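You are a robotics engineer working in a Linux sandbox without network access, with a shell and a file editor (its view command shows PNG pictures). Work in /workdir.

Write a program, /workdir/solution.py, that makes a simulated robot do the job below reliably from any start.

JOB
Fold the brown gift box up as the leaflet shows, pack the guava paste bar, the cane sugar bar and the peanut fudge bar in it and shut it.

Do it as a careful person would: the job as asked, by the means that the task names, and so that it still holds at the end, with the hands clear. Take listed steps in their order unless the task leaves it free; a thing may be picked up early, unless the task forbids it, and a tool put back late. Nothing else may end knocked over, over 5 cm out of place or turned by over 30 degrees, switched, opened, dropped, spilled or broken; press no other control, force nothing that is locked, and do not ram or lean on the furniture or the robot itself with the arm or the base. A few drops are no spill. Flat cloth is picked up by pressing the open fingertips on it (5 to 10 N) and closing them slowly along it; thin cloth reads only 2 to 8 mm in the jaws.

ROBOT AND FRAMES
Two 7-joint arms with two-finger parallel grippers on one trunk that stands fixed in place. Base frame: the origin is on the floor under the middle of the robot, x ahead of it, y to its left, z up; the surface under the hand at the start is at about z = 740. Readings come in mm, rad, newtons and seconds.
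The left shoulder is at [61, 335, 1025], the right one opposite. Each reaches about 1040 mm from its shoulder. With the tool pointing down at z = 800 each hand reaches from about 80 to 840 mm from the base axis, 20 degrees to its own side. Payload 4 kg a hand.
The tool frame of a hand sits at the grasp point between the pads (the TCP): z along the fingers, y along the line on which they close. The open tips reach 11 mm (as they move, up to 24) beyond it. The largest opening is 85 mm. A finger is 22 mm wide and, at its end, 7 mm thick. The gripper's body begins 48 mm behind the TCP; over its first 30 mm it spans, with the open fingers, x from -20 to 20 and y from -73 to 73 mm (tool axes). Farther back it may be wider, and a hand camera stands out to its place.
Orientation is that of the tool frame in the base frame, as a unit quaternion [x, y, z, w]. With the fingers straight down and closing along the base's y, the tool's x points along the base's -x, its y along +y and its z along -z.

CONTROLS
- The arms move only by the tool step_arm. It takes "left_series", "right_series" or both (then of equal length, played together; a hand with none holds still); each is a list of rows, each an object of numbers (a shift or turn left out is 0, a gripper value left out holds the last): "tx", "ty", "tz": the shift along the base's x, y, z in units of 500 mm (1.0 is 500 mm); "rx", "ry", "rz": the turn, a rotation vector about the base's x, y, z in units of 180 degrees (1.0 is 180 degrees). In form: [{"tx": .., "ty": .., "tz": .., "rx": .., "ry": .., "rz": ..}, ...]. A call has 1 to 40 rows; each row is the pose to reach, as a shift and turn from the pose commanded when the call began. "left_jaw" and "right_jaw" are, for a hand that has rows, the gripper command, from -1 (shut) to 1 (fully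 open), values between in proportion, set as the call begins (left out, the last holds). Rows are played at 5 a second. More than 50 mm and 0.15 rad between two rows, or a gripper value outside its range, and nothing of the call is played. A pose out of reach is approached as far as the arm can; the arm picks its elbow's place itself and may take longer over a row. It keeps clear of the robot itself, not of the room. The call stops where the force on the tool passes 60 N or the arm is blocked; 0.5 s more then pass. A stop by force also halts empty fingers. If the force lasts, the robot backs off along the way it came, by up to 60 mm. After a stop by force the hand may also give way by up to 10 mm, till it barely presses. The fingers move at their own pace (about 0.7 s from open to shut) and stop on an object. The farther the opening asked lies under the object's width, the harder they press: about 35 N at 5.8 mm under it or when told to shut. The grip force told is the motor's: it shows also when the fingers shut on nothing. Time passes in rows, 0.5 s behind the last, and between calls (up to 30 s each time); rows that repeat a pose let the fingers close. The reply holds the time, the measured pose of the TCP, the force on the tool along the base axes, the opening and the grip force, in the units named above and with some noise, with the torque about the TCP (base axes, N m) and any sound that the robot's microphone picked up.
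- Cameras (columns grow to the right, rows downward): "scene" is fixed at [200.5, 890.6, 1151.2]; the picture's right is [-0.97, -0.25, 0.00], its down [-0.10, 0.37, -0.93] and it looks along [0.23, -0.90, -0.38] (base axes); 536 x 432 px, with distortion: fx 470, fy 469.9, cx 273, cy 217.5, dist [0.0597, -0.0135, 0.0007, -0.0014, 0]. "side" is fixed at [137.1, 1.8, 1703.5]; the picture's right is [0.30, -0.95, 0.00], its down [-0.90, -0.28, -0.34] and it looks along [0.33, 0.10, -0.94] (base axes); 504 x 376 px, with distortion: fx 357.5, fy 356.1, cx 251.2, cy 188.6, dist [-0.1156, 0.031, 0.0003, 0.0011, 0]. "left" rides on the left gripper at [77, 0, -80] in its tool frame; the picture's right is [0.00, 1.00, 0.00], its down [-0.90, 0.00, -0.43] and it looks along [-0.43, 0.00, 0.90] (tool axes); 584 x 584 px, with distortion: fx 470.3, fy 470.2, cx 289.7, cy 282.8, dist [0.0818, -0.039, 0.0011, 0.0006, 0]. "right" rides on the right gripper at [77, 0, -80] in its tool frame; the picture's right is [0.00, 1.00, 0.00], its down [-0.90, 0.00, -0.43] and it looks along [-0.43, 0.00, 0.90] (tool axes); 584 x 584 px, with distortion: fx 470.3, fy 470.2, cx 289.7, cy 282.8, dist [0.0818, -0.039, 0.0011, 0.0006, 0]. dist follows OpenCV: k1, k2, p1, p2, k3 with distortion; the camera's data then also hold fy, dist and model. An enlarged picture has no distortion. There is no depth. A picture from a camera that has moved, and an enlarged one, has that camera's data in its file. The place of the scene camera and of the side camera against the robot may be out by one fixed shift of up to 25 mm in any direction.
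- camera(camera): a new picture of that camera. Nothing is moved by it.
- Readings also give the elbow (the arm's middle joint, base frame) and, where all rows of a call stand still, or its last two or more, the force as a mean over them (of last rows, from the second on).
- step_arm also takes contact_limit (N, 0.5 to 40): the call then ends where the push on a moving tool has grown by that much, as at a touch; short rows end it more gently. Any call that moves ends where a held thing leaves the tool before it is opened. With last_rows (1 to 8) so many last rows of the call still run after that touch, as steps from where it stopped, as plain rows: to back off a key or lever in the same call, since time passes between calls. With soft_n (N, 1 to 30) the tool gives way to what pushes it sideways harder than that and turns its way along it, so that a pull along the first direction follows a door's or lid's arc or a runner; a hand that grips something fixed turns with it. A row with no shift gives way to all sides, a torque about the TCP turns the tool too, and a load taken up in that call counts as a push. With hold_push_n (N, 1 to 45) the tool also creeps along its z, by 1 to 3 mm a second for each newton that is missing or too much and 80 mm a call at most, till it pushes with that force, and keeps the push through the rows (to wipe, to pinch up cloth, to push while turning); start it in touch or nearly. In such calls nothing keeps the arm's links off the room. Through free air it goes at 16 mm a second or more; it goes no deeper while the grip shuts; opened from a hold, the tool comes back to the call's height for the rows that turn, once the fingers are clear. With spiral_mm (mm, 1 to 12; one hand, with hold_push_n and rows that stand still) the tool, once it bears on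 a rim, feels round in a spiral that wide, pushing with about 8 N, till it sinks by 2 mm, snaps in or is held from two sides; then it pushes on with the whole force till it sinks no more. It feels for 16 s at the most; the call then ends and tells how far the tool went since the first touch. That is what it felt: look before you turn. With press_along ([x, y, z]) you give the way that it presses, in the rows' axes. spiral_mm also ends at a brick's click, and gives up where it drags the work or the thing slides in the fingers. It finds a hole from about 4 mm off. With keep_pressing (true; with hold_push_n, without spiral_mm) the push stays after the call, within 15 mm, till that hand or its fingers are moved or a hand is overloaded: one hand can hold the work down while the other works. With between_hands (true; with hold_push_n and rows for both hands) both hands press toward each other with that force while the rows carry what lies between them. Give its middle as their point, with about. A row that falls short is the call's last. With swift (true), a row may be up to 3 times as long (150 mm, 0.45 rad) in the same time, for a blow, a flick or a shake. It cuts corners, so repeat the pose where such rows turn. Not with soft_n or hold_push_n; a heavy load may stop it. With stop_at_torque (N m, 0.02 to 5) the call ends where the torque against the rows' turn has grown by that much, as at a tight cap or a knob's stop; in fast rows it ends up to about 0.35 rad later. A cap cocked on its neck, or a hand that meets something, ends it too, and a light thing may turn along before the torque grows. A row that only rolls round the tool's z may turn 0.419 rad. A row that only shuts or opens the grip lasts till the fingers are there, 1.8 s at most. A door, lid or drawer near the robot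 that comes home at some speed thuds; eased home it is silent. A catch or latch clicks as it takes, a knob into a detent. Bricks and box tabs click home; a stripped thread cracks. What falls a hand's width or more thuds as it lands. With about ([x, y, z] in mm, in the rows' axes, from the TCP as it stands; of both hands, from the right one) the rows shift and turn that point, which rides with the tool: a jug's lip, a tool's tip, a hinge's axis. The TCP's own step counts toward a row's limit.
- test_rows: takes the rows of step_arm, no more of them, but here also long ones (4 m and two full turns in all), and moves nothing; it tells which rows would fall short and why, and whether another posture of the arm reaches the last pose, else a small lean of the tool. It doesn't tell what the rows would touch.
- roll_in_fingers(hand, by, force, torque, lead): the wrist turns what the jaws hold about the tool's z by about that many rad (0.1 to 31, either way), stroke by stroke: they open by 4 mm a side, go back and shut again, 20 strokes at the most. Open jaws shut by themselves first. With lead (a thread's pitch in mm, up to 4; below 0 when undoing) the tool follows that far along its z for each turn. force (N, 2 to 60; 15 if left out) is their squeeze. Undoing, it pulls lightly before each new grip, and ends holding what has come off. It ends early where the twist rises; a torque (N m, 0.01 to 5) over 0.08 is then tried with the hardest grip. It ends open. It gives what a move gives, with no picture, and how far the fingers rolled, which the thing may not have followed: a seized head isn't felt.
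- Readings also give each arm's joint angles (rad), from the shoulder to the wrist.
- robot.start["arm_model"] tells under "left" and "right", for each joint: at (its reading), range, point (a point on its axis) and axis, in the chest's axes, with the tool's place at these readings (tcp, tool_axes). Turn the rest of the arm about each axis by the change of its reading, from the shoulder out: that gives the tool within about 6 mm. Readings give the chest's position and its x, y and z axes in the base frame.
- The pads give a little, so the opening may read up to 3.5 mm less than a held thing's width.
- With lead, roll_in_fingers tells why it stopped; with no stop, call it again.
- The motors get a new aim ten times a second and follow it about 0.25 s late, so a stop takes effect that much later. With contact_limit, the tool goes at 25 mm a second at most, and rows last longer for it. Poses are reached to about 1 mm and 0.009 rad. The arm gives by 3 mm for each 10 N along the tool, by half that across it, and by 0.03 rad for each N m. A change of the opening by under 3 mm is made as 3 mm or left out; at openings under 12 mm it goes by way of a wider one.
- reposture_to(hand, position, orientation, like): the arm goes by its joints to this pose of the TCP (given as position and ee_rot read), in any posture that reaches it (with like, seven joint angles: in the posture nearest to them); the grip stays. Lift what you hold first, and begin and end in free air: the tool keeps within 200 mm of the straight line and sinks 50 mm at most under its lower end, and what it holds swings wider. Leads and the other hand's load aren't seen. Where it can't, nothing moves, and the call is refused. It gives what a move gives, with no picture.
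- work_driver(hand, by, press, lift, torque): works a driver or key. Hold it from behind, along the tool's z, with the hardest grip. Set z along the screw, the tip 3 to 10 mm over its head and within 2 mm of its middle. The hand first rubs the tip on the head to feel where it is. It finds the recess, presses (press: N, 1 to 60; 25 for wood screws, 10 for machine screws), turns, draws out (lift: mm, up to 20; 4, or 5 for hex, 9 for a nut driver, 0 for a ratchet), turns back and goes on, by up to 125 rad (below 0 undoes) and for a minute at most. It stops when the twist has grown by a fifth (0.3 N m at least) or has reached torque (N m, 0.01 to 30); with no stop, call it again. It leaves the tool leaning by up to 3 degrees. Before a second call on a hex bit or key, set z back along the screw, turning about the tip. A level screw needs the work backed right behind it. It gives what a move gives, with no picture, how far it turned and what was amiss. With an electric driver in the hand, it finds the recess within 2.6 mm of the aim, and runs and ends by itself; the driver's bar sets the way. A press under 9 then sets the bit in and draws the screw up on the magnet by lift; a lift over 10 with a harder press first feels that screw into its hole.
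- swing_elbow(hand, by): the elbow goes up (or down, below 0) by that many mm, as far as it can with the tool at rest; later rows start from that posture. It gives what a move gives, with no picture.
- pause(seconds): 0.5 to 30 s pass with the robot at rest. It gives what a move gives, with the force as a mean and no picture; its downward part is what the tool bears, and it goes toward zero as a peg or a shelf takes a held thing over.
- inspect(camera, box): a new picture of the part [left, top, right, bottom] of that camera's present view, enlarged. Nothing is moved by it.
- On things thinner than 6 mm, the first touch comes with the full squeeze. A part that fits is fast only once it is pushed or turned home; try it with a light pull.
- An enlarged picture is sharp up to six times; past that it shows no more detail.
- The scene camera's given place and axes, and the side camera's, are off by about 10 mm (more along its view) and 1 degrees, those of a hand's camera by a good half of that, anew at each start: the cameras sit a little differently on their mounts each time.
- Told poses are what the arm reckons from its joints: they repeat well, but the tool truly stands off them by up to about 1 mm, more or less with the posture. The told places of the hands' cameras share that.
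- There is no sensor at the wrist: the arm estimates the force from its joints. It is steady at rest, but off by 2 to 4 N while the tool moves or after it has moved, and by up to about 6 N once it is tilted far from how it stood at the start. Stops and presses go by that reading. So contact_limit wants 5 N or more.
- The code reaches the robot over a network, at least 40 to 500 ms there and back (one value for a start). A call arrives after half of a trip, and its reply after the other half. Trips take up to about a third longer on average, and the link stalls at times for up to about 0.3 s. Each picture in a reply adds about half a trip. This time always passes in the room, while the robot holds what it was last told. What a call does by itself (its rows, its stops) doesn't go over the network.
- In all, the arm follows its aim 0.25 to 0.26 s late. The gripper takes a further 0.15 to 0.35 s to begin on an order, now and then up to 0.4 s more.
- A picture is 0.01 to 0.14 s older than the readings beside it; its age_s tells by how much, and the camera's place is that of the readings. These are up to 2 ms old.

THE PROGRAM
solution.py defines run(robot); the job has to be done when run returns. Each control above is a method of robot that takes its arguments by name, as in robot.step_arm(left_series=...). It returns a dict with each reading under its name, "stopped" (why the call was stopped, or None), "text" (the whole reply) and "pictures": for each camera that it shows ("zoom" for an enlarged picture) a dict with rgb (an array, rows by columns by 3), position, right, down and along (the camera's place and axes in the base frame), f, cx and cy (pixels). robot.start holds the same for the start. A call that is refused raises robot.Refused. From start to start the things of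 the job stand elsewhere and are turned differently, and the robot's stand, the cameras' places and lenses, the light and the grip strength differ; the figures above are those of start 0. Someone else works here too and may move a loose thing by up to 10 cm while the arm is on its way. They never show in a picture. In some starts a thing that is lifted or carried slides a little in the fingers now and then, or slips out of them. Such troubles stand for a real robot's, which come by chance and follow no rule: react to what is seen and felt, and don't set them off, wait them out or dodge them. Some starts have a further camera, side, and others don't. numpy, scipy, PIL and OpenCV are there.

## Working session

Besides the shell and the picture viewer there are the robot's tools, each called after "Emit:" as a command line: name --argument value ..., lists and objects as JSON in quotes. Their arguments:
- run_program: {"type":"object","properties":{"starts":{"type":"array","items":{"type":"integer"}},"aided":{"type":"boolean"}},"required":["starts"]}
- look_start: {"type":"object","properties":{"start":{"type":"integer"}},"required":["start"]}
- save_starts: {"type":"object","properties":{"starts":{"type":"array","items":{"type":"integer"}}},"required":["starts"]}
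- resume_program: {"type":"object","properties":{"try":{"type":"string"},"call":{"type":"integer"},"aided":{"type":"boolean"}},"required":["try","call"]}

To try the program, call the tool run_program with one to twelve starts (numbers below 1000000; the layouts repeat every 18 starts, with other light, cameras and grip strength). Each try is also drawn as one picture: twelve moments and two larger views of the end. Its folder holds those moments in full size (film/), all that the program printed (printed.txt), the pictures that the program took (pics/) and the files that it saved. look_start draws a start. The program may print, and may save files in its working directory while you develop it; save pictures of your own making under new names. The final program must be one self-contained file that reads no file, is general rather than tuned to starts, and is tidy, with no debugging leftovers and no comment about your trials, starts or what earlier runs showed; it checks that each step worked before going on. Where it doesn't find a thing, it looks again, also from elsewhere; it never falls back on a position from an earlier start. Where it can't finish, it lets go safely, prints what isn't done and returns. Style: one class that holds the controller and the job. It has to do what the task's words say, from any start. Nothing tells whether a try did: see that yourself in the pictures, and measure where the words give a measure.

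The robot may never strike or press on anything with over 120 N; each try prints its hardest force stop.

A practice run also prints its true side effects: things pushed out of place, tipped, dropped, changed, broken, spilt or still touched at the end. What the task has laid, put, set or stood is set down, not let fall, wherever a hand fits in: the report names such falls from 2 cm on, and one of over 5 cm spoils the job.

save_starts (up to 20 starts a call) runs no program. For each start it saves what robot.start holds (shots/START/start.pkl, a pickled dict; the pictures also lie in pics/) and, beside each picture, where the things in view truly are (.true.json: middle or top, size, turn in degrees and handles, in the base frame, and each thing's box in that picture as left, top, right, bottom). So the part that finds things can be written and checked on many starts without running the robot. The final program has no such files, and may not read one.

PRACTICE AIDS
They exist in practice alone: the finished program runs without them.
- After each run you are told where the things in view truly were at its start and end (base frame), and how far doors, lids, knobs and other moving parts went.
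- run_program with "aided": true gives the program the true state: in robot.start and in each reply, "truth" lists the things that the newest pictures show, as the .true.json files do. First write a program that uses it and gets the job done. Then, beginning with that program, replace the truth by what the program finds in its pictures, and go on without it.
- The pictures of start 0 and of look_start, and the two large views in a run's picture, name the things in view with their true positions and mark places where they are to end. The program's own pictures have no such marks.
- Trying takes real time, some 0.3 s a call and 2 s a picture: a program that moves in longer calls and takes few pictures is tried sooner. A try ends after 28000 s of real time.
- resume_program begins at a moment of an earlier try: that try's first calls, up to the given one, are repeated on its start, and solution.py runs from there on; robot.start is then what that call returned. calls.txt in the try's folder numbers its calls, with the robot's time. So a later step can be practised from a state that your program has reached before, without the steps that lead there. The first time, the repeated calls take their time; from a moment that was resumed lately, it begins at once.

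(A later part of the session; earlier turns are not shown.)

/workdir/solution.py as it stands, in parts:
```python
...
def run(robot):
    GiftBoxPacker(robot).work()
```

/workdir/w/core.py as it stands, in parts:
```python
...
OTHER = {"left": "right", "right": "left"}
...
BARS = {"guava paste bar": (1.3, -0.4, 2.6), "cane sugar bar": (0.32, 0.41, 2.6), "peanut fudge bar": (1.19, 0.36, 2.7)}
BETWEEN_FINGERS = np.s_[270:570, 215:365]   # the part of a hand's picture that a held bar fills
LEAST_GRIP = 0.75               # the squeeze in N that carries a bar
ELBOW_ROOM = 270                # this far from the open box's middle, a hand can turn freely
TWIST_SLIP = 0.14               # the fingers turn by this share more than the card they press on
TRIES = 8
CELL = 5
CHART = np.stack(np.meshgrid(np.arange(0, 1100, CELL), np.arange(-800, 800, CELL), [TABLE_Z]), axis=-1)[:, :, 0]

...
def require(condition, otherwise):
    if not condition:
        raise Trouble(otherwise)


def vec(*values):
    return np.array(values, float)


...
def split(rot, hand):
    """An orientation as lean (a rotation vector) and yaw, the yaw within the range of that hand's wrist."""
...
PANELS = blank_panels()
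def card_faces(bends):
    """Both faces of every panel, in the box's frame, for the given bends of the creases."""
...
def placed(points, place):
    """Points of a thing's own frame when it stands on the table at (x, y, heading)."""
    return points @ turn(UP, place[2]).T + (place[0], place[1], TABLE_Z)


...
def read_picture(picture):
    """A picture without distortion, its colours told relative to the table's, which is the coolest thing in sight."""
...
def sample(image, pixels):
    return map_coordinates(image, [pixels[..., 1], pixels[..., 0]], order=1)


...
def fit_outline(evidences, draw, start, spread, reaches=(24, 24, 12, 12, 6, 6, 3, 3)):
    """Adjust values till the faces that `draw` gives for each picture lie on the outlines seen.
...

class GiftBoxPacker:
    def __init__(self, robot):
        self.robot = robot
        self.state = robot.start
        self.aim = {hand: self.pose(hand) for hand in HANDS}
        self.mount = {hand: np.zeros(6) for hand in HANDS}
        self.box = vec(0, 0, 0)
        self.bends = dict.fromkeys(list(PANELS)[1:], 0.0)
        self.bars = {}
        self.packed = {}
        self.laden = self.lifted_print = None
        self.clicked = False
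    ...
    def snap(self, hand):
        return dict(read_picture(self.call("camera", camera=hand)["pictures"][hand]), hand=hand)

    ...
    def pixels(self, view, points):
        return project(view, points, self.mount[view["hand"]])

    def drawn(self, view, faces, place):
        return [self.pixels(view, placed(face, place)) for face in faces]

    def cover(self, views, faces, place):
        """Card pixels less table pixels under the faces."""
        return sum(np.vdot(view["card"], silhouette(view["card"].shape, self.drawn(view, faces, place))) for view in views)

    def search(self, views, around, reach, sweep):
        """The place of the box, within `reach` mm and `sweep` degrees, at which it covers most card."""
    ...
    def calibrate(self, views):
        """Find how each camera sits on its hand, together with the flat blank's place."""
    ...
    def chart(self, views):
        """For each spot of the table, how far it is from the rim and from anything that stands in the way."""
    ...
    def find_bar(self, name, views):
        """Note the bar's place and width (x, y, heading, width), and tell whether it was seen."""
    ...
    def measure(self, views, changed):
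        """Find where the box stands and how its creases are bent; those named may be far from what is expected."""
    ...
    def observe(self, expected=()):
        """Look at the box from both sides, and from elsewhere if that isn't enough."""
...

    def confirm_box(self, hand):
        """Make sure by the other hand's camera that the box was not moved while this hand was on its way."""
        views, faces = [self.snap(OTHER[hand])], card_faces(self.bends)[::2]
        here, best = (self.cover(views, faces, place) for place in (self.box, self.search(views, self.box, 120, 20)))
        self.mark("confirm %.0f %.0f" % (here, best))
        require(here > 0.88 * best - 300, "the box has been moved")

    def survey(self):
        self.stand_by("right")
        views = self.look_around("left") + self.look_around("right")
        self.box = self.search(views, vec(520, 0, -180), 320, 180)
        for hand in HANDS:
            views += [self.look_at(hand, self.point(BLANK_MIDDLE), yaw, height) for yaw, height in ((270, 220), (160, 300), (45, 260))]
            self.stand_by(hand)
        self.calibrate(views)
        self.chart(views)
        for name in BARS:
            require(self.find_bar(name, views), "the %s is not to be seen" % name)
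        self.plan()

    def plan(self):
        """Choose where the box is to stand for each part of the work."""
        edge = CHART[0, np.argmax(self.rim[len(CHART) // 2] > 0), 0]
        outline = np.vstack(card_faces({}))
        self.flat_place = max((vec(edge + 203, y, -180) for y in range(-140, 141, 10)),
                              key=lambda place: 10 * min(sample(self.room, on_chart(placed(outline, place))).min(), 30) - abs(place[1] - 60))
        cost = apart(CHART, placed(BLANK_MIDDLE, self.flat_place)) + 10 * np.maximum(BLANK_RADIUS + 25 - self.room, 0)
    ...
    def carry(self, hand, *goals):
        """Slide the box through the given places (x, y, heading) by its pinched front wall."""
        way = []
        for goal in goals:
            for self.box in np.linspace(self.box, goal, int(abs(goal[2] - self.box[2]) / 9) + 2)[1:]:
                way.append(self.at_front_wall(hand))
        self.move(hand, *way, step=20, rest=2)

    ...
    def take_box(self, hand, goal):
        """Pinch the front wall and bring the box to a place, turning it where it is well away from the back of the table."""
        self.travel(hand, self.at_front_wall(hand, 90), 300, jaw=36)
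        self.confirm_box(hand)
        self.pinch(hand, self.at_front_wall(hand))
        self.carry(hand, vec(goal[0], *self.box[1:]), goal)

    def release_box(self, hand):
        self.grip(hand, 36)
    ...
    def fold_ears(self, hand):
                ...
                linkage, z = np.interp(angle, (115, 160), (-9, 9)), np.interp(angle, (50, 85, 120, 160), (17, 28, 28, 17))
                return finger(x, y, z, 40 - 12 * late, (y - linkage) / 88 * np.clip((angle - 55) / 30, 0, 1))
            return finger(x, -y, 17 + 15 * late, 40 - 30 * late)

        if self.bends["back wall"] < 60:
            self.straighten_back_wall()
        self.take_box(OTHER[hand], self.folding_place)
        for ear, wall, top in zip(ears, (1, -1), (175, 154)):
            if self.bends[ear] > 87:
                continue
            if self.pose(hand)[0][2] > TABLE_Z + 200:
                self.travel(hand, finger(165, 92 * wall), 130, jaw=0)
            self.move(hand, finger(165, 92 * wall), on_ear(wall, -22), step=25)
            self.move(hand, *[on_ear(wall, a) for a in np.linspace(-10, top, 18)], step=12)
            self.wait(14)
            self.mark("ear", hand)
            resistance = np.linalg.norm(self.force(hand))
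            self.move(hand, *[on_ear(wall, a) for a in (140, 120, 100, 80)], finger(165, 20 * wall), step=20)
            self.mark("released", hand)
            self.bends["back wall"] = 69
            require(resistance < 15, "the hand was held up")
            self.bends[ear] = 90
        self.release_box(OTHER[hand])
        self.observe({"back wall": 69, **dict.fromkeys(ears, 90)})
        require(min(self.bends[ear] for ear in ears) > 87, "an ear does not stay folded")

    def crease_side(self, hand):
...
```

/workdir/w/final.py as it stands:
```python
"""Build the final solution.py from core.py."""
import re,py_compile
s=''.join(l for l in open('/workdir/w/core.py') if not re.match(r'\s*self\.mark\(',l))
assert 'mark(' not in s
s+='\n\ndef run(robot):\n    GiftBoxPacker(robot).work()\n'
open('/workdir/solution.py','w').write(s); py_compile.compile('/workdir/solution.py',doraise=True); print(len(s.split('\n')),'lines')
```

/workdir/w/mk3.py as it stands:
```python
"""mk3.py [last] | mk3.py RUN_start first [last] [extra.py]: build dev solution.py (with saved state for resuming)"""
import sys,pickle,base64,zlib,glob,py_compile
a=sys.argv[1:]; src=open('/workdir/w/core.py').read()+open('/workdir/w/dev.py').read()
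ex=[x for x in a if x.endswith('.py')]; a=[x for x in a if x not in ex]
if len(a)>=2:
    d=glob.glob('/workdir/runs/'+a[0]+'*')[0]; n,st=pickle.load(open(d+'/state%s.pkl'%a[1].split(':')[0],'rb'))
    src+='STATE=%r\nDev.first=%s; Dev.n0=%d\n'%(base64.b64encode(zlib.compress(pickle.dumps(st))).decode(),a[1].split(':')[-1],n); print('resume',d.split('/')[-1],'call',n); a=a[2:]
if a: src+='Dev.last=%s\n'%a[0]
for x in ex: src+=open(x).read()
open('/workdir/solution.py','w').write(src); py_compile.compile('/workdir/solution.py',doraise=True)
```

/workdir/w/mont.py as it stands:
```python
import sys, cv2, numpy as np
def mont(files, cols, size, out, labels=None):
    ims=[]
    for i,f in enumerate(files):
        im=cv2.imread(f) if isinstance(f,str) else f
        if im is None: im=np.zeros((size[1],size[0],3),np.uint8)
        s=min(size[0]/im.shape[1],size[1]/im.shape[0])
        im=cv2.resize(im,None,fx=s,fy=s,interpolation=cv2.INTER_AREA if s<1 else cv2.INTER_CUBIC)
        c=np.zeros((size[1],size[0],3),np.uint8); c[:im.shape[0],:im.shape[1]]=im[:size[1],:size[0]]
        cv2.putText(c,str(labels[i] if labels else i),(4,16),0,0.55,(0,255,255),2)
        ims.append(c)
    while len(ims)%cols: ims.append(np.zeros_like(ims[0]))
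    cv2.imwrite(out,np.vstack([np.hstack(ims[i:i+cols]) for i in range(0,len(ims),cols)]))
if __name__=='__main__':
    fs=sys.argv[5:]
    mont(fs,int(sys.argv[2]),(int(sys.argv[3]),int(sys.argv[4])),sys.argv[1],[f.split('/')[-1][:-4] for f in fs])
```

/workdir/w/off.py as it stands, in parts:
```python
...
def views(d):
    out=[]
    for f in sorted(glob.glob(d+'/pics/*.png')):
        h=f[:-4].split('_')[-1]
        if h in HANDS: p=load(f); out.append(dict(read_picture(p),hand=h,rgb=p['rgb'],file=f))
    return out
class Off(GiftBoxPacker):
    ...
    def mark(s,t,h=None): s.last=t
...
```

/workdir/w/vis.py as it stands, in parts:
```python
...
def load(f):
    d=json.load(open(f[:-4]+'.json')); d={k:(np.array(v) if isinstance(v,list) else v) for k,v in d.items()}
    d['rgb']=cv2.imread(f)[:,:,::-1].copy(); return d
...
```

```bash
cd /workdir; cp w/core.py w/core_v10.py; python3 - <<'E'
s=open('w/core.py').read()
old=s[s.index("    def confirm_box(self, hand):"):s.index("    def survey(self):")]
new='''    def confirm_box(self, hand):
        """Make sure by the other hand's camera that the box is where this hand takes it to be."""
        view, faces = self.snap(OTHER[hand]), card_faces(self.bends)
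        here, there = (fit_outline([view["card"]], lambda place: [self.drawn(view, faces, place)], start, (10, 10, 4))
                       for start in (self.box, self.search([view], self.box, 120, 20)))
        elsewhere = self.cover([view], faces, there[0]) > 1.02 * self.cover([view], faces, here[0]) + 300
        place, doubt, _ = there if elsewhere else here
        self.mark("confirm %s %s %.2f" % ((place - self.box).round(1).tolist(), doubt.round(1).tolist(), max((abs(place - self.box) - 3 * doubt) / (4, 4, 2))))
        require(all(abs(place - self.box) < (4, 4, 2) + 3 * doubt), "the box has shifted")

    def ear_bend(self, views, ear):
        """A folded ear is seen against card, so its bend is told by the line that its rim makes in the pictures."""
        def contrast(angle):
            corners = np.mean(card_faces({**self.bends, ear: angle})[2 * list(PANELS).index(ear):][:2], axis=0)
            rim = np.vstack([np.linspace(corners[i], corners[i + 1], count, endpoint=False) for i, count in ((2, 20), (3, 14), (4, 12))])
            total = 0
            for view in views:
                spots = self.pixels(view, placed(rim, self.box))
                normals = vec(*map(unit, np.gradient(spots, axis=0)[:, ::-1] * (1, -1)))
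                across = [sample(view["light"], spots + offset * normals) for offset in (-2.5, 0, 2.5)]
                total += np.minimum(abs(np.diff(across, axis=0)).sum(axis=0), 0.15).sum()
            return total

        return max(range(-10, 121, 2), key=contrast)

'''
s=s.replace(old,new)
s=s.replace('''        self.carry(hand, vec(goal[0], *self.box[1:]), goal)
''','''        self.carry(hand, vec(goal[0], *self.box[1:]), goal)
        self.confirm_box(hand)
''')
s=s.replace('''            if self.bends[ear] > 87:
''','''            if self.bends[ear] > 83:
''')
s=s.replace('''        self.observe({"back wall": 69, **dict.fromkeys(ears, 90)})
        require(min(self.bends[ear] for ear in ears) > 87, "an ear does not stay folded")
''','''        views = self.observe({"back wall": 69, **dict.fromkeys(ears, 90)})
        self.bends.update({ear: self.ear_bend(views, ear) for ear in ears})
        self.mark("ears %s" % [self.bends[ear] for ear in ears])
        require(min(self.bends[ear] for ear in ears) > 83, "an ear does not stay folded")
''')
open('w/core.py','w').write(s)
E
cd w; cat > st.py <<'E'
"""st.py RUN: replay the pictures of a final-build run offline up to a step and save a resume state"""
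from off import *
KEEP=('mount','box','bends','bars','packed','rim','room','turning_spot','flat_place','folding_place','shutting_place')
def surveyed(d):
    V=[v for v in views(d) if '/000' not in v['file']]; N={int(v['file'].split('/')[-1][:3]):v for v in V}
    s=Off(); s.packed={}; s.box=s.search(V[:8],vec(520,0,-180),320,180); s.calibrate(V[:14]); s.chart(V[:14])
    for b in BARS: s.find_bar(b,V[:14])
    s.plan(); return s,N
def save(s,d,step,call): pickle.dump((call,{k:getattr(s,k) for k in KEEP}),open(d+'/state%d.pkl'%step,'wb'))
E
cat > t32.py <<'E'
from st import *
d='/workdir/runs/069_start952'; s,N=surveyed(d)
s.box=vec(484,-125,-180.8); s.bends.update({'front wall':87,'back wall':87}); s.measure([N[259],N[262]],{})
s.bars={'guava paste bar':vec(559,363,102,39.5),'cane sugar bar':vec(469,442,94,39.7),'peanut fudge bar':vec(351,-475,102,39)}
save(s,d,5,228); print(s.flat_place,s.folding_place)
for tag,mount,box,bends,files,true in pickle.load(open('/tmp/ears.pkl','rb'))[-8:]:
    s.mount,s.box,s.bends=mount,box,bends; V=[read_picture(load(f))|{'hand':f[:-4].split('_')[-1]} for f in files]
    print([(s.ear_bend(V,e),round(t)) for e,t in true.items()],end=' ')
E
python3 t32.py; cd ..; python3 w/mk3.py 069_start952 5 10
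```

```text
[ 478. -120. -180.] [430.   0. -90.]
[(92, 92), (94, 92)] [(92, 92), (96, 93)] [(90, 91), (92, 93)] [(92, 91), (96, 93)] [(90, 91), (92, 91)] [(92, 93), (94, 91)] [(92, 90), (94, 91)] [(80, 78), (0, 1)] resume 069_start952 call 228
```

Emit:
resume_program --try "069_start952" --call 228 --aided true

```text
start 952: the program ran to its end; ended at 1160 s after 231 calls; force stops 0; side effects: none; picture: runs/070_start952/film.png
truly, at the start (base frame, mm): brown gift box middle [513.0, -184.0, 741.0], turned -135.0 degrees; guava paste bar middle [436.0, 161.0, 748.0], turned 102.0 degrees; brown gift box inside top [516.0, -187.0, 742.0], turned -135.0 degrees; cane sugar bar middle [546.0, 237.0, 748.0], turned -86.0 degrees; peanut fudge bar middle [340.0, -437.0, 748.0], turned -78.0 degrees; brown gift box right outer wall middle [425.0, -271.0, 741.0], turned to -0.0 degrees (shut 90.0, open 0.0); brown gift box right back ear middle [493.0, -325.0, 741.0], turned to 0.0 degrees (shut 90.0, open 0.0); brown gift box right wall top middle [401.0, -295.0, 741.0], turned to 0.0 degrees (shut 90.0, open 0.0); brown gift box right inner wall middle [377.0, -318.0, 741.0], turned to 0.0 degrees (shut 90.0, open 0.0); brown gift box left front ear middle [533.0, -43.0, 741.0], turned to -0.0 degrees (shut 90.0, open 0.0); brown gift box right front ear middle [372.0, -202.0, 741.0], turned to -0.0 degrees (shut 90.0, open 0.0); brown gift box back wall middle [575.0, -247.0, 741.0], turned to -0.0 degrees (shut 90.0, open 0.0); brown gift box right lid wing middle [561.0, -384.0, 741.0], turned to 0.0 degrees (shut 90.0, open 0.0); brown gift box front wall middle [451.0, -122.0, 741.0], turned to 0.0 degrees (shut 90.0, open 0.0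); brown gift box lid middle [636.0, -309.0, 741.0], turned to -0.0 degrees (shut 90.0, open 0.0); brown gift box left outer wall middle [600.0, -98.0, 741.0], turned to -0.0 degrees (shut 90.0, open 0.0)
truly, at the end (base frame, mm): brown gift box middle [430.0, 1.0, 741.0], turned -90.0 degrees; guava paste bar middle [559.0, 363.0, 748.0], turned 102.0 degrees; brown gift box inside top [434.0, 1.0, 742.0], turned -90.0 degrees; cane sugar bar middle [469.0, 442.0, 748.0], turned -86.0 degrees; peanut fudge bar middle [351.0, -475.0, 748.0], turned -78.0 degrees; brown gift box left lid wing middle [487.0, 108.0, 861.0], turned to 0.1 degrees (shut 90.0, open 0.0); brown gift box right lid wing middle [488.0, -106.0, 861.0], turned to -0.2 degrees (shut 90.0, open 0.0); brown gift box left wall top middle [429.0, 89.0, 805.0], turned to 88.8 degrees (shut 90.0, open 0.0); brown gift box right wall top middle [430.0, -88.0, 805.0], turned to 88.4 degrees (shut 90.0, open 0.0); brown gift box left outer wall middle [429.0, 92.0, 773.0], turned to 89.6 degrees (shut 90.0, open 0.0); brown gift box right outer wall middle [430.0, -90.0, 773.0], turned to 89.6 degrees (shut 90.0, open 0.0); brown gift box tuck flap middle [490.0, 1.0, 944.0], turned to -2.4 degrees (shut 90.0, open 0.0); brown gift box left inner wall middle [430.0, 87.0, 774.0], turned to 90.5 degrees (shut 90.0, open 0.0); brown gift box left back ear middle [461.0, 90.0, 772.0], turned to 89.5 degrees (shut 90.0, open 0.0); brown gift box left front ear middle [398.0, 89.0, 771.0], turned to 89.5 degrees (shut 90.0, open 0.0); brown gift box right inner wall middle [430.0, -85.0, 774.0], turned to 91.0 degrees (shut 90.0, open 0.0)
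truly, parts that move: brown gift box right outer wall turns from 90 (shut) to 0 (open) degrees: -0 at the start, -0 to 90.4 on the way, 89.6 at the end; brown gift box right back ear turns from 90 (shut) to 0 (open) degrees: 0 at the start, -18.6 to 153 on the way, 89.5 at the end; brown gift box right wall top turns from 90 (shut) to 0 (open) degrees: 0 at the start, -0.4 to 103.5 on the way, 88.4 at the end; brown gift box right inner wall turns from 90 (shut) to 0 (open) degrees: 0 at the start, 0 to 106 on the way, 91 at the end; brown gift box left front ear turns from 90 (shut) to 0 (open) degrees: -0 at the start, -0.9 to 154.8 on the way, 89.5 at the end; brown gift box right front ear turns from 90 (shut) to 0 (open) degrees: -0 at the start, -11.5 to 152.7 on the way, 89.5 at the end; brown gift box back wall turns from 90 (shut) to 0 (open) degrees: -0 at the start, -0 to 148.5 on the way, 89.3 at the end; brown gift box right lid wing turns from 90 (shut) to 0 (open) degrees: 0 at the start, -0.3 to 0.1 on the way, -0.2 at the end
Trouble: an ear does not stay folded
step 5 call 261
The box is folded, packed and shut.
END bw=89 fw=90 lbe=90 lfe=90 liw=90 low=90 lwt=89 lw=0 lid=-0 rbe=90 rfe=90 riw=91 row=90 rwt=88 rw=-0 tuck=-2 guav[-362,131,8] cane[-441,42,8] pean[475,-81,8]
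```

```bash
cd /workdir; head -42 runs/070_start952/marks.txt | cut -c1-150; grep confirm runs/070_start952/marks.txt | tail -14 | cut -c1-80
```

```text
== 5 fold_ears right call 228 t570
[230] confirm [-0.5,0.3,0.1] [0.3,0.2,0.1] -0.09 bw=88 fw=87 lbe=-7 rbe=-7 tuck=-2
[232] pinched 2.0 [-38,-56,32] f[1,-1,-1] o2 box+0-0+0/-0 fw=90
[234] confirm [1.3,0.5,-0.8] [1.2,0.5,0.4] -0.17 bw=86
[238] ear [54,40,21] f[2,-2,1] o0 box-24+0+0/+0 bw=73 rbe=120
[239] released [156,20,29] f[1,0,-1] o0 box-24+0+0/+0 rbe=71
[242] ear [56,-29,33] f[0,0,-1] o0 box-24+0+0/+0 
[243] released [156,-19,29] f[-1,0,0] o0 box-24+0+0/+0 
[255] fit 0.95 fw=88
     at [430.0,24.0,-90.0] err +0.4 -0.4 -0.1 bw 73/73 rfe 90/-1 rbe 90/71
[255] ears [70,0] 
[261] FAILED 
== 5 fold_ears right call 261 t666
[269] fit 0.97 
     at [429.0,23.0,-90.0] err +0.5 -0.6 -0.1
[271] confirm [0.9,0.5,-0.2] [0.6,0.5,0.2] -0.25 
[273] pinched 2.0 [-39,-56,32] f[0,-1,-1] o2 box-1-0+0/+0 fw=90
[275] confirm [2.1,0.8,-1.1] [0.6,0.4,0.2] 0.23 
[279] ear [53,40,22] f[2,-3,1] o0 box+0+0+0/+0 bw=69 rbe=153
[280] released [156,20,29] f[0,-1,0] o0 box-0-1+0/+0 rbe=92
[283] ear [56,-30,34] f[1,1,0] o0 box-0-1+0/+0 rfe=153
[284] released [156,-20,28] f[1,0,-1] o0 box+0+0+0/+0 rfe=91
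[296] fit 0.97 fw=88
     at [429.0,-0.0,-90.0] err +0.4 -1.3 -0.1 bw 69/69 rfe 92/91 rbe 92/92
[296] ears [90,94] 
== 6 fold_ears left call 296 t763
[298] confirm [0.2,-0.4,-0.0] [0.6,0.5,0.2] -0.28 
[300] pinched 2.0 [39,-56,32] f[0,-1,1] o2 box-0+0+0/+0 fw=90
[302] confirm [3.0,-0.9,0.5] [0.7,0.5,0.3] 0.22 
[306] ear [-54,40,22] f[0,-3,-1] o0 box+0+1+0/-1 bw=72 lbe=152
[307] released [-157,21,29] f[-2,-1,1] o0 box+0+1+0/+0 lbe=91
[310] ear [-56,-29,34] f[0,1,-1] o0 box+0+0+0/+0 lfe=155
[311] released [-157,-20,29] f[-1,-1,0] o0 box+0+1+0/+0 lfe=93
[323] fit 0.99 fw=88
     at [430.0,0.0,-90.0] err -0.1 -0.9 -0.2 bw 72/72 lfe 92/93 lbe 92/91
[323] ears [92,96] 
== 7 crease_side right call 323 t848
[325] confirm [-0.1,-0.7,0.1] [0.6,0.5,0.2] -0.19 
[327] pinched 2.0 [39,-56,31] f[0,-1,1] o2 box+0+1+0/+0 fw=90
[329] confirm [1.7,-0.6,0.3] [0.6,0.5,0.2] -0.01 
[331] rolled [93,-56,63] f[0,0,0] o2 box+47+1+80/+0 t60 rbe=90 rfe=90 riw=1 row=59 rwt=1
[332] level [38,-56,33] f[1,-1,4] o2 box+0+0+0/+0 row=29
[271] confirm [0.9,0.5,-0.2] [0.6,0.5,0.2] -0.25 
[275] confirm [2.1,0.8,-1.1] [0.6,0.4,0.2] 0.23 
[298] confirm [0.2,-0.4,-0.0] [0.6,0.5,0.2] -0.28 
[302] confirm [3.0,-0.9,0.5] [0.7,0.5,0.3] 0.22 
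[325] confirm [-0.1,-0.7,0.1] [0.6,0.5,0.2] -0.19 
[329] confirm [1.7,-0.6,0.3] [0.6,0.5,0.2] -0.01 
[345] confirm [1.1,-1.1,-0.3] [0.6,0.6,0.3] -0.16 
[349] confirm [2.9,0.3,-0.5] [0.6,0.6,0.3] 0.28 
[365] confirm [0.5,-1.5,-0.2] [0.5,0.5,0.2] 0.02 
[369] confirm [1.3,-1.7,-0.0] [0.4,0.6,0.3] 0.02 
[389] confirm [0.8,-0.2,-0.1] [0.7,0.7,0.3] -0.33 
[393] confirm [2.6,0.6,-0.7] [0.7,0.7,0.3] 0.14 
[425] confirm [0.7,2.0,0.3] [0.7,0.7,0.3] -0.01 
[429] confirm [0.1,2.7,0.5] [0.7,0.7,0.3] 0.17 
```

```bash
cd /workdir; python3 - <<'E'
import json
for l in open('runs/070_start952/log.jsonl'):
    e=json.loads(l)
    if 230<=e['n']<=240:
        r=e['r']; b=[t for t in r.get('truth') or [] if t['name']=='brown gift box']
        print(e['n'],e['name'],r.get('time'),b and (b[0]['centre'],b[0]['yaw'],b[0]['tilt']),'L',r.get('left_position'),r.get('left_wrist_force'),r.get('left_gripper_force'),r.get('left_opening'),'R',r.get('right_position'),r.get('right_wrist_force'),[x[:80] for x in e['extra'] if 'truth' not in x][:3])
E
```

```text
230 camera None ([485.0, -125.0, 741.0], 179.0, 0) L None None None None R None None ['taken']
231 step_arm 577.5 ([485.0, -125.0, 741.0], 179.0, 0) L [534.6, -69.9, 795.5] [-0.8, 0.5, -0.9] 0.0 36.4 R [429.9, -419.9, 1060.4] [-0.9, 1.1, 0.2] []
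232 step_arm 578.9 ([484.0, -125.0, 741.0], 179.0, 0) L [534.6, -69.8, 795.6] [-1.4, 0.6, -1.0] 30.3 2.0 R [429.9, -419.9, 1060.4] [-1.0, 1.1, 0.3] []
233 step_arm 584.9 ([430.0, 0.0, 741.0], -90.0, 0) L [373.5, 49.8, 795.9] [-0.2, -0.3, -1.8] 30.5 2.0 R [429.9, -419.9, 1060.3] [-0.6, 0.6, 0.3] []
234 camera None ([430.0, 0.0, 741.0], -90.0, 0) L None None None None R None None ['taken']
235 step_arm 588.0 ([430.0, 0.0, 741.0], -90.0, 0) L [373.5, 49.8, 795.9] [-0.9, -0.1, -1.5] 30.4 2.0 R [522.1, -180.1, 779.7] [0.3, -0.3, -0.8] []
236 step_arm 589.2 ([430.0, 0.0, 741.0], -90.0, 0) L [373.5, 49.8, 795.8] [-1.0, 0.1, -1.5] 30.3 2.0 R [510.4, -147.6, 775.1] [0.5, -1.3, -0.2] []
237 step_arm 594.2 ([430.0, 25.0, 741.0], -90.0, 0) L [374.0, 50.3, 795.8] [-1.8, 1.2, -2.7] 30.7 2.0 R [462.5, -74.3, 775.3] [-1.6, -1.8, 0.8] []
238 pause 608.8 ([430.0, 24.0, 741.0], -90.0, 0) L [373.9, 50.2, 795.8] [-1.6, 0.9, -2.8] 30.6 2.0 R [462.5, -74.7, 775.4] [-1.7, -1.6, 1.4] []
239 step_arm 611.7 ([430.0, 24.0, 741.0], -90.0, 0) L [373.8, 50.0, 795.9] [-1.3, 0.5, -2.5] 30.8 2.0 R [450.2, -179.8, 780.0] [0.0, -1.0, -0.7] []
240 step_arm 613.6 ([430.0, 24.0, 741.0], -90.0, 0) L [373.8, 50.0, 795.9] [-1.5, 0.3, -2.6] 31.3 2.0 R [349.6, -147.5, 774.8] [-0.7, -1.5, 1.0] []
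```

```bash
cd /workdir; python3 - <<'E'
s=open('w/core.py').read()
s=s.replace('''class GiftBoxPacker:
    def __init__''','''class GiftBoxPacker:
    """Leads both arms through the job and keeps track of where the box and the bars are."""

    def __init__''')
s=s.replace("if self.bends[ear] > 83:","if self.bends[ear] > FOLDED_EAR:").replace("for ear in ears) > 83,","for ear in ears) > FOLDED_EAR,")
s=s.replace("TWIST_SLIP = 0.14 ","FOLDED_EAR = 83                 # an ear bent farther than this lets the side wall pass over it\nTWIST_SLIP = 0.14 ")
s=s.replace('''BETWEEN_FINGERS = np.s_[270:570, 215:365]   # the part of a hand's picture that a held bar fills
''','''# the part of a hand's picture that a held bar fills
BETWEEN_FINGERS = np.s_[270:570, 215:365]
''')
s=s.replace('''TRIES = 8
CELL = 5
''','''TRIES = 8                       # for each step
CELL = 5                        # the mesh of the chart of the table
''')
open('w/core.py','w').write(s)
E
python3 w/final.py; python3 - <<'E'
import ast
t=ast.parse(open('/workdir/solution.py').read())
for f in ast.walk(t):
    if isinstance(f,ast.FunctionDef):
        st={n.id for n in ast.walk(f) if isinstance(n,ast.Name) and isinstance(n.ctx,ast.Store)}|{a.arg for a in f.args.args}
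        ld={n.id for n in ast.walk(f) if isinstance(n,ast.Name) and isinstance(n.ctx,ast.Load)}
        if st-ld-{'_','self'}: print('unused',f.name,st-ld)
src=open('/workdir/solution.py').read()
import re
for n in re.findall(r'def (\w+)',src)+re.findall(r'^([A-Z_]+) =',src,re.M):
    if len(re.findall(r'\b'+n+r'\b',src))<2: print('once',n)
print(max(map(len,src.split('\n'))))
E
```

```text
1170 lines
once __init__
once run
144
```

Emit:
run_program --starts '[1800,1801,1803,1804,1805]'

```text
start 1800: the program ran to its end; ended at 1776 s after 740 calls; force stops 0; side effects: none; picture: runs/071_start1800/film.png
truly, at the start (base frame, mm): brown gift box middle [356.0, 31.0, 741.0], turned -54.0 degrees; guava paste bar middle [346.0, 398.0, 748.0], turned -49.0 degrees; brown gift box inside top [359.0, 33.0, 742.0], turned -54.0 degrees; cane sugar bar middle [454.0, 420.0, 748.0], turned 59.0 degrees; peanut fudge bar middle [509.0, -203.0, 748.0], turned 141.0 degrees; brown gift box right outer wall middle [428.0, -69.0, 741.0], turned to -0.0 degrees (shut 90.0, open 0.0); brown gift box front wall middle [285.0, -20.0, 741.0], turned to 0.0 degrees (shut 90.0, open 0.0); brown gift box right front ear middle [352.0, -112.0, 741.0], turned to -0.0 degrees (shut 90.0, open 0.0); brown gift box right wall top middle [448.0, -97.0, 741.0], turned to 0.0 degrees (shut 90.0, open 0.0); brown gift box back wall middle [428.0, 82.0, 741.0], turned to -0.0 degrees (shut 90.0, open 0.0); brown gift box right back ear middle [492.0, -11.0, 741.0], turned to 0.0 degrees (shut 90.0, open 0.0); brown gift box right inner wall middle [467.0, -125.0, 741.0], turned to 0.0 degrees (shut 90.0, open 0.0); brown gift box left lid wing middle [437.0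, 220.0, 741.0], turned to 0.0 degrees (shut 90.0, open 0.0); brown gift box left outer wall middle [285.0, 131.0, 741.0], turned to -0.0 degrees (shut 90.0, open 0.0); brown gift box left front ear middle [220.0, 73.0, 741.0], turned to -0.0 degrees (shut 90.0, open 0.0); brown gift box left back ear middle [361.0, 173.0, 741.0], turned to 0.0 degrees (shut 90.0, open 0.0)
truly, at the end (base frame, mm): brown gift box middle [432.0, -150.0, 741.0], turned 0.0 degrees; guava paste bar middle [482.0, -146.0, 750.0], turned -91.0 degrees; brown gift box inside top [432.0, -146.0, 742.0], turned 0.0 degrees; cane sugar bar middle [380.0, -150.0, 750.0], turned 91.0 degrees; peanut fudge bar middle [432.0, -148.0, 750.0], turned 90.0 degrees; brown gift box front wall middle [432.0, -207.0, 773.0], turned to 89.7 degrees (shut 90.0, open 0.0); brown gift box tuck flap middle [432.0, -205.0, 772.0], turned to 88.1 degrees (shut 90.0, open 0.0); brown gift box lid middle [432.0, -150.0, 803.0], turned to 91.5 degrees (shut 90.0, open 0.0); brown gift box left wall top middle [343.0, -151.0, 805.0], turned to 88.8 degrees (shut 90.0, open 0.0); brown gift box right wall top middle [520.0, -150.0, 805.0], turned to 88.7 degrees (shut 90.0, open 0.0); brown gift box left front ear middle [343.0, -182.0, 771.0], turned to 89.7 degrees (shut 90.0, open 0.0); brown gift box right front ear middle [520.0, -181.0, 771.0], turned to 89.5 degrees (shut 90.0, open 0.0); brown gift box left lid wing middle [350.0, -150.0, 779.0], turned to 92.6 degrees (shut 90.0, open 0.0); brown gift box right lid wing middle [512.0, -150.0, 779.0], turned to 94.1 degrees (shut 90.0, open 0.0); brown gift box left inner wall middle [346.0, -151.0, 774.0], turned to 90.6 degrees (shut 90.0, open 0.0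); brown gift box right inner wall middle [517.0, -150.0, 774.0], turned to 90.7 degrees (shut 90.0, open 0.0)
truly, parts that move: brown gift box right outer wall turns from 90 (shut) to 0 (open) degrees: -0 at the start, -0 to 90.4 on the way, 89.6 at the end; brown gift box front wall turns from 90 (shut) to 0 (open) degrees: 0 at the start, 0 to 146.1 on the way, 89.7 at the end; brown gift box right front ear turns from 90 (shut) to 0 (open) degrees: -0 at the start, -10.9 to 153.2 on the way, 89.5 at the end; brown gift box right wall top turns from 90 (shut) to 0 (open) degrees: 0 at the start, -0.3 to 102.9 on the way, 88.7 at the end; brown gift box back wall turns from 90 (shut) to 0 (open) degrees: -0 at the start, -0 to 149 on the way, 90.7 at the end; brown gift box right back ear turns from 90 (shut) to 0 (open) degrees: 0 at the start, -20 to 153.3 on the way, 89.5 at the end; brown gift box right inner wall turns from 90 (shut) to 0 (open) degrees: 0 at the start, 0 to 102 on the way, 90.7 at the end; brown gift box left lid wing turns from 90 (shut) to 0 (open) degrees: 0 at the start, -0.2 to 158.1 on the way, 92.6 at the end
Trouble: the cane sugar bar has been moved
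Trouble: the box has shifted
Trouble: the bar has slipped
The box is folded, packed and shut.

start 1801: the program ran to its end; ended at 1779 s after 646 calls; force stops 0; side effects: none; picture: runs/071_start1801/film.png
truly, at the start (base frame, mm): brown gift box middle [408.0, 7.0, 741.0], turned -119.0 degrees; guava paste bar middle [279.0, 274.0, 748.0], turned 77.0 degrees; brown gift box inside top [412.0, 5.0, 742.0], turned -119.0 degrees; cane sugar bar middle [508.0, 294.0, 748.0], turned -1.0 degrees; peanut fudge bar middle [556.0, -179.0, 750.0], turned -168.0 degrees; brown gift box lid middle [562.0, -77.0, 741.0], turned to -0.0 degrees (shut 90.0, open 0.0); brown gift box right lid wing middle [511.0, -171.0, 741.0], turned to -0.0 degrees (shut 90.0, open 0.0); brown gift box back wall middle [486.0, -36.0, 741.0], turned to -0.0 degrees (shut 90.0, open 0.0); brown gift box right back ear middle [430.0, -134.0, 741.0], turned to 0.0 degrees (shut 90.0, open 0.0); brown gift box tuck flap middle [635.0, -118.0, 741.0], turned to 0.0 degrees (shut 90.0, open 0.0); brown gift box left inner wall middle [500.0, 174.0, 741.0], turned to -0.0 degrees (shut 90.0, open 0.0); brown gift box left lid wing middle [614.0, 16.0, 741.0], turned to 0.0 degrees (shut 90.0, open 0.0); brown gift box left wall top middle [484.0, 145.0, 741.0], turned to -0.0 degrees (shut 90.0, open 0.0); brown gift box left back ear middle [538.0, 64.0, 741.0], turned to -0.0 degrees (shut 90.0, open 0.0); brown gift box right outer wall middle [349.0, -101.0, 741.0], turned to 0.0 degrees (shut 90.0, open 0.0); brown gift box right wall top middle [333.0, -131.0, 741.0], turned to -0.0 degrees (shut 90.0, open 0.0)
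truly, at the end (base frame, mm): brown gift box middle [431.0, -151.0, 741.0], turned 0.0 degrees; guava paste bar middle [482.0, -149.0, 750.0], turned 89.0 degrees; brown gift box inside top [431.0, -147.0, 742.0], turned 0.0 degrees; cane sugar bar middle [381.0, -145.0, 750.0], turned -89.0 degrees; peanut fudge bar middle [431.0, -145.0, 750.0], turned 89.0 degrees; brown gift box front wall middle [431.0, -207.0, 773.0], turned to 89.4 degrees (shut 90.0, open 0.0); brown gift box tuck flap middle [431.0, -205.0, 772.0], turned to 88.4 degrees (shut 90.0, open 0.0); brown gift box lid middle [431.0, -151.0, 803.0], turned to 91.2 degrees (shut 90.0, open 0.0); brown gift box left wall top middle [343.0, -151.0, 805.0], turned to 88.3 degrees (shut 90.0, open 0.0); brown gift box right wall top middle [520.0, -151.0, 805.0], turned to 88.3 degrees (shut 90.0, open 0.0); brown gift box left front ear middle [343.0, -182.0, 772.0], turned to 89.5 degrees (shut 90.0, open 0.0); brown gift box right front ear middle [520.0, -183.0, 772.0], turned to 89.5 degrees (shut 90.0, open 0.0); brown gift box left lid wing middle [351.0, -151.0, 779.0], turned to 95.1 degrees (shut 90.0, open 0.0); brown gift box right lid wing middle [512.0, -151.0, 779.0], turned to 94.0 degrees (shut 90.0, open 0.0); brown gift box left inner wall middle [345.0, -151.0, 774.0], turned to 91.1 degrees (shut 90.0, open 0.0); brown gift box right inner wall middle [517.0, -151.0, 774.0], turned to 91.0 degrees (shut 90.0, open 0.0)
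truly, parts that move: brown gift box lid turns from 90 (shut) to 0 (open) degrees: -0 at the start, -3.7 to 91.3 on the way, 91.2 at the end; brown gift box right lid wing turns from 90 (shut) to 0 (open) degrees: -0 at the start, -0.3 to 158.6 on the way, 94 at the end; brown gift box back wall turns from 90 (shut) to 0 (open) degrees: -0 at the start, -0 to 148.4 on the way, 90.9 at the end; brown gift box right back ear turns from 90 (shut) to 0 (open) degrees: 0 at the start, -18.5 to 154.5 on the way, 89.5 at the end; brown gift box tuck flap turns from 90 (shut) to 0 (open) degrees: 0 at the start, -27.7 to 126.6 on the way, 88.4 at the end; brown gift box left inner wall turns from 90 (shut) to 0 (open) degrees: -0 at the start, -0 to 105.4 on the way, 91.1 at the end; brown gift box left lid wing turns from 90 (shut) to 0 (open) degrees: 0 at the start, 0 to 159.5 on the way, 95.1 at the end; brown gift box left wall top turns from 90 (shut) to 0 (open) degrees: -0 at the start, -0 to 103.7 on the way, 88.3 at the end
The box is folded, packed and shut.

start 1803: the program ran to its end; ended at 1988 s after 748 calls; force stops 0; side effects: none; picture: runs/071_start1803/film.png
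truly, at the start (base frame, mm): brown gift box middle [433.0, 9.0, 741.0], turned -140.0 degrees; guava paste bar middle [383.0, 243.0, 748.0], turned -67.0 degrees; brown gift box inside top [436.0, 6.0, 742.0], turned -140.0 degrees; cane sugar bar middle [535.0, 375.0, 748.0], turned 8.0 degrees; peanut fudge bar middle [601.0, -332.0, 748.0], turned -149.0 degrees; brown gift box lid middle [547.0, -124.0, 741.0], turned to -0.0 degrees (shut 90.0, open 0.0); brown gift box right lid wing middle [466.0, -194.0, 741.0], turned to 0.0 degrees (shut 90.0, open 0.0); brown gift box tuck flap middle [601.0, -188.0, 741.0], turned to -0.0 degrees (shut 90.0, open 0.0); brown gift box back wall middle [490.0, -58.0, 741.0], turned to -0.0 degrees (shut 90.0, open 0.0); brown gift box right back ear middle [403.0, -130.0, 741.0], turned to 0.0 degrees (shut 90.0, open 0.0); brown gift box left lid wing middle [629.0, -56.0, 741.0], turned to 0.0 degrees (shut 90.0, open 0.0); brown gift box left back ear middle [576.0, 17.0, 741.0], turned to 0.0 degrees (shut 90.0, open 0.0); brown gift box right outer wall middle [340.0, -71.0, 741.0], turned to -0.0 degrees (shut 90.0, open 0.0); brown gift box right wall top middle [314.0, -93.0, 741.0], turned to -0.0 degrees (shut 90.0, open 0.0); brown gift box right inner wall middle [288.0, -115.0, 741.0], turned to -0.0 degrees (shut 90.0, open 0.0); brown gift box left outer wall middle [527.0, 89.0, 741.0], turned to -0.0 degrees (shut 90.0, open 0.0)
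truly, at the end (base frame, mm): brown gift box middle [431.0, -150.0, 741.0], turned 0.0 degrees; guava paste bar middle [482.0, -148.0, 750.0], turned -91.0 degrees; brown gift box inside top [431.0, -146.0, 742.0], turned 0.0 degrees; cane sugar bar middle [380.0, -147.0, 750.0], turned -90.0 degrees; peanut fudge bar middle [431.0, -147.0, 750.0], turned 90.0 degrees; brown gift box front wall middle [431.0, -207.0, 773.0], turned to 89.5 degrees (shut 90.0, open 0.0); brown gift box tuck flap middle [431.0, -205.0, 772.0], turned to 88.3 degrees (shut 90.0, open 0.0); brown gift box lid middle [431.0, -150.0, 803.0], turned to 91.3 degrees (shut 90.0, open 0.0); brown gift box left wall top middle [342.0, -151.0, 805.0], turned to 88.4 degrees (shut 90.0, open 0.0); brown gift box right wall top middle [520.0, -150.0, 805.0], turned to 88.8 degrees (shut 90.0, open 0.0); brown gift box left front ear middle [343.0, -182.0, 772.0], turned to 89.8 degrees (shut 90.0, open 0.0); brown gift box right front ear middle [520.0, -182.0, 772.0], turned to 89.5 degrees (shut 90.0, open 0.0); brown gift box left lid wing middle [350.0, -150.0, 779.0], turned to 93.9 degrees (shut 90.0, open 0.0); brown gift box right lid wing middle [512.0, -150.0, 779.0], turned to 94.7 degrees (shut 90.0, open 0.0); brown gift box left inner wall middle [345.0, -151.0, 774.0], turned to 91.0 degrees (shut 90.0, open 0.0); brown gift box right inner wall middle [517.0, -150.0, 774.0], turned to 90.6 degrees (shut 90.0, open 0.0)
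truly, parts that move: brown gift box lid turns from 90 (shut) to 0 (open) degrees: -0 at the start, -3.4 to 91.3 on the way, 91.3 at the end; brown gift box right lid wing turns from 90 (shut) to 0 (open) degrees: 0 at the start, -0.4 to 159.7 on the way, 94.7 at the end; brown gift box tuck flap turns from 90 (shut) to 0 (open) degrees: -0 at the start, -27.7 to 126.4 on the way, 88.3 at the end; brown gift box back wall turns from 90 (shut) to 0 (open) degrees: -0 at the start, -0 to 149.4 on the way, 90.9 at the end; brown gift box right back ear turns from 90 (shut) to 0 (open) degrees: 0 at the start, -21.3 to 155 on the way, 89.5 at the end; brown gift box left lid wing turns from 90 (shut) to 0 (open) degrees: 0 at the start, 0 to 158.4 on the way, 93.9 at the end; brown gift box left back ear turns from 90 (shut) to 0 (open) degrees: 0 at the start, -21.3 to 152.7 on the way, 89.7 at the end; brown gift box right outer wall turns from 90 (shut) to 0 (open) degrees: -0 at the start, -0 to 90.4 on the way, 89.6 at the end
Trouble: the bar has slipped
Trouble: the bar has slipped
The box is folded, packed and shut.

start 1804: the program ran to its end; ended at 1670 s after 622 calls; force stops 0; side effects: none; picture: runs/071_start1804/film.png
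truly, at the start (base frame, mm): brown gift box middle [469.0, 84.0, 741.0], turned -84.0 degrees; guava paste bar middle [533.0, 437.0, 748.0], turned -59.0 degrees; brown gift box inside top [473.0, 84.0, 742.0], turned -84.0 degrees; cane sugar bar middle [674.0, 326.0, 748.0], turned -114.0 degrees; peanut fudge bar middle [521.0, -186.0, 748.0], turned 47.0 degrees; brown gift box right inner wall middle [490.0, -106.0, 741.0], turned to 0.0 degrees (shut 90.0, open 0.0); brown gift box right wall top middle [486.0, -72.0, 741.0], turned to 0.0 degrees (shut 90.0, open 0.0); brown gift box right outer wall middle [483.0, -38.0, 741.0], turned to -0.0 degrees (shut 90.0, open 0.0); brown gift box right back ear middle [567.0, -19.0, 741.0], turned to 0.0 degrees (shut 90.0, open 0.0); brown gift box left inner wall middle [447.0, 274.0, 741.0], turned to 0.0 degrees (shut 90.0, open 0.0); brown gift box right front ear middle [396.0, -38.0, 741.0], turned to -0.0 degrees (shut 90.0, open 0.0); brown gift box left wall top middle [451.0, 240.0, 741.0], turned to 0.0 degrees (shut 90.0, open 0.0); brown gift box right lid wing middle [655.0, -2.0, 741.0], turned to 0.0 degrees (shut 90.0, open 0.0); brown gift box left outer wall middle [455.0, 206.0, 741.0], turned to -0.0 degrees (shut 90.0, open 0.0); brown gift box left back ear middle [542.0, 206.0, 741.0], turned to 0.0 degrees (shut 90.0, open 0.0); brown gift box back wall middle [556.0, 94.0, 741.0], turned to -0.0 degrees (shut 90.0, open 0.0)
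truly, at the end (base frame, mm): brown gift box middle [463.0, -149.0, 741.0], turned 0.0 degrees; guava paste bar middle [514.0, -148.0, 750.0], turned -92.0 degrees; brown gift box inside top [463.0, -145.0, 742.0], turned 0.0 degrees; cane sugar bar middle [413.0, -147.0, 750.0], turned -88.0 degrees; peanut fudge bar middle [463.0, -148.0, 750.0], turned -90.0 degrees; brown gift box front wall middle [463.0, -205.0, 773.0], turned to 89.7 degrees (shut 90.0, open 0.0); brown gift box tuck flap middle [463.0, -203.0, 772.0], turned to 88.1 degrees (shut 90.0, open 0.0); brown gift box lid middle [463.0, -149.0, 803.0], turned to 91.5 degrees (shut 90.0, open 0.0); brown gift box left wall top middle [374.0, -149.0, 805.0], turned to 88.2 degrees (shut 90.0, open 0.0); brown gift box left front ear middle [374.0, -181.0, 771.0], turned to 89.7 degrees (shut 90.0, open 0.0); brown gift box right wall top middle [552.0, -149.0, 805.0], turned to 88.2 degrees (shut 90.0, open 0.0); brown gift box left lid wing middle [382.0, -149.0, 779.0], turned to 94.6 degrees (shut 90.0, open 0.0); brown gift box right front ear middle [551.0, -181.0, 771.0], turned to 89.5 degrees (shut 90.0, open 0.0); brown gift box left inner wall middle [377.0, -149.0, 774.0], turned to 91.1 degrees (shut 90.0, open 0.0); brown gift box left outer wall middle [372.0, -149.0, 773.0], turned to 89.6 degrees (shut 90.0, open 0.0); brown gift box right lid wing middle [544.0, -149.0, 779.0], turned to 93.7 degrees (shut 90.0, open 0.0)
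truly, parts that move: brown gift box right inner wall turns from 90 (shut) to 0 (open) degrees: 0 at the start, 0 to 102.1 on the way, 91.1 at the end; brown gift box right wall top turns from 90 (shut) to 0 (open) degrees: 0 at the start, -0.2 to 103.8 on the way, 88.2 at the end; brown gift box right outer wall turns from 90 (shut) to 0 (open) degrees: -0 at the start, -0 to 90.4 on the way, 89.6 at the end; brown gift box right back ear turns from 90 (shut) to 0 (open) degrees: 0 at the start, -18.5 to 151.6 on the way, 89.5 at the end; brown gift box left inner wall turns from 90 (shut) to 0 (open) degrees: 0 at the start, 0 to 106.2 on the way, 91.1 at the end; brown gift box right front ear turns from 90 (shut) to 0 (open) degrees: -0 at the start, -12.7 to 152 on the way, 89.5 at the end; brown gift box left wall top turns from 90 (shut) to 0 (open) degrees: 0 at the start, 0 to 103.5 on the way, 88.2 at the end; brown gift box right lid wing turns from 90 (shut) to 0 (open) degrees: 0 at the start, 0 to 159.6 on the way, 93.7 at the end
The box is folded, packed and shut.

start 1805: the program ran to its end; ended at 1677 s after 661 calls; force stops 0; side effects: none; picture: runs/071_start1805/film.png
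truly, at the start (base frame, mm): brown gift box middle [488.0, 0.0, 741.0], turned -43.0 degrees; guava paste bar middle [419.0, 267.0, 748.0], turned 111.0 degrees; brown gift box inside top [491.0, 3.0, 742.0], turned -43.0 degrees; cane sugar bar middle [542.0, 323.0, 748.0], turned 22.0 degrees; peanut fudge bar middle [517.0, -332.0, 748.0], turned -168.0 degrees; brown gift box front wall middle [428.0, -64.0, 741.0], turned to 0.0 degrees (shut 90.0, open 0.0); brown gift box left lid wing middle [531.0, 201.0, 741.0], turned to 0.0 degrees (shut 90.0, open 0.0); brown gift box right front ear middle [511.0, -140.0, 741.0], turned to -0.0 degrees (shut 90.0, open 0.0); brown gift box left back ear middle [465.0, 141.0, 741.0], turned to 0.0 degrees (shut 90.0, open 0.0); brown gift box right outer wall middle [577.0, -84.0, 741.0], turned to -0.0 degrees (shut 90.0, open 0.0); brown gift box lid middle [608.0, 127.0, 741.0], turned to -0.0 degrees (shut 90.0, open 0.0); brown gift box right wall top middle [602.0, -108.0, 741.0], turned to 0.0 degrees (shut 90.0, open 0.0); brown gift box left front ear middle [346.0, 15.0, 741.0], turned to -0.0 degrees (shut 90.0, open 0.0); brown gift box left wall top middle [373.0, 108.0, 741.0], turned to 0.0 degrees (shut 90.0, open 0.0); brown gift box back wall middle [548.0, 64.0, 741.0], turned to -0.0 degrees (shut 90.0, open 0.0); brown gift box left outer wall middle [398.0, 85.0, 741.0], turned to -0.0 degrees (shut 90.0, open 0.0)
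truly, at the end (base frame, mm): brown gift box middle [432.0, -148.0, 741.0], turned 0.0 degrees; guava paste bar middle [482.0, -146.0, 750.0], turned 90.0 degrees; brown gift box inside top [432.0, -144.0, 742.0], turned 0.0 degrees; cane sugar bar middle [380.0, -146.0, 750.0], turned -90.0 degrees; peanut fudge bar middle [431.0, -146.0, 750.0], turned 90.0 degrees; brown gift box front wall middle [432.0, -204.0, 773.0], turned to 89.7 degrees (shut 90.0, open 0.0); brown gift box tuck flap middle [432.0, -202.0, 772.0], turned to 88.1 degrees (shut 90.0, open 0.0); brown gift box lid middle [432.0, -148.0, 803.0], turned to 91.5 degrees (shut 90.0, open 0.0); brown gift box left wall top middle [343.0, -149.0, 805.0], turned to 88.4 degrees (shut 90.0, open 0.0); brown gift box right wall top middle [520.0, -148.0, 805.0], turned to 88.4 degrees (shut 90.0, open 0.0); brown gift box left front ear middle [343.0, -180.0, 771.0], turned to 89.7 degrees (shut 90.0, open 0.0); brown gift box right front ear middle [521.0, -179.0, 771.0], turned to 89.5 degrees (shut 90.0, open 0.0); brown gift box left lid wing middle [351.0, -148.0, 779.0], turned to 94.1 degrees (shut 90.0, open 0.0); brown gift box right lid wing middle [512.0, -147.0, 779.0], turned to 95.2 degrees (shut 90.0, open 0.0); brown gift box left inner wall middle [346.0, -149.0, 774.0], turned to 91.0 degrees (shut 90.0, open 0.0); brown gift box right inner wall middle [518.0, -148.0, 774.0], turned to 91.0 degrees (shut 90.0, open 0.0)
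truly, parts that move: brown gift box front wall turns from 90 (shut) to 0 (open) degrees: 0 at the start, 0 to 146.5 on the way, 89.7 at the end; brown gift box left lid wing turns from 90 (shut) to 0 (open) degrees: 0 at the start, 0 to 158.1 on the way, 94.1 at the end; brown gift box right front ear turns from 90 (shut) to 0 (open) degrees: -0 at the start, -11.6 to 154.2 on the way, 89.5 at the end; brown gift box left back ear turns from 90 (shut) to 0 (open) degrees: 0 at the start, -17.6 to 150.7 on the way, 89.5 at the end; brown gift box right outer wall turns from 90 (shut) to 0 (open) degrees: -0 at the start, -0 to 90.4 on the way, 89.6 at the end; brown gift box lid turns from 90 (shut) to 0 (open) degrees: -0 at the start, -4.2 to 91.5 on the way, 91.5 at the end; brown gift box right wall top turns from 90 (shut) to 0 (open) degrees: 0 at the start, -0.3 to 102.1 on the way, 88.4 at the end; brown gift box left front ear turns from 90 (shut) to 0 (open) degrees: -0 at the start, -11.6 to 155.5 on the way, 89.7 at the end
The box is folded, packed and shut.
```

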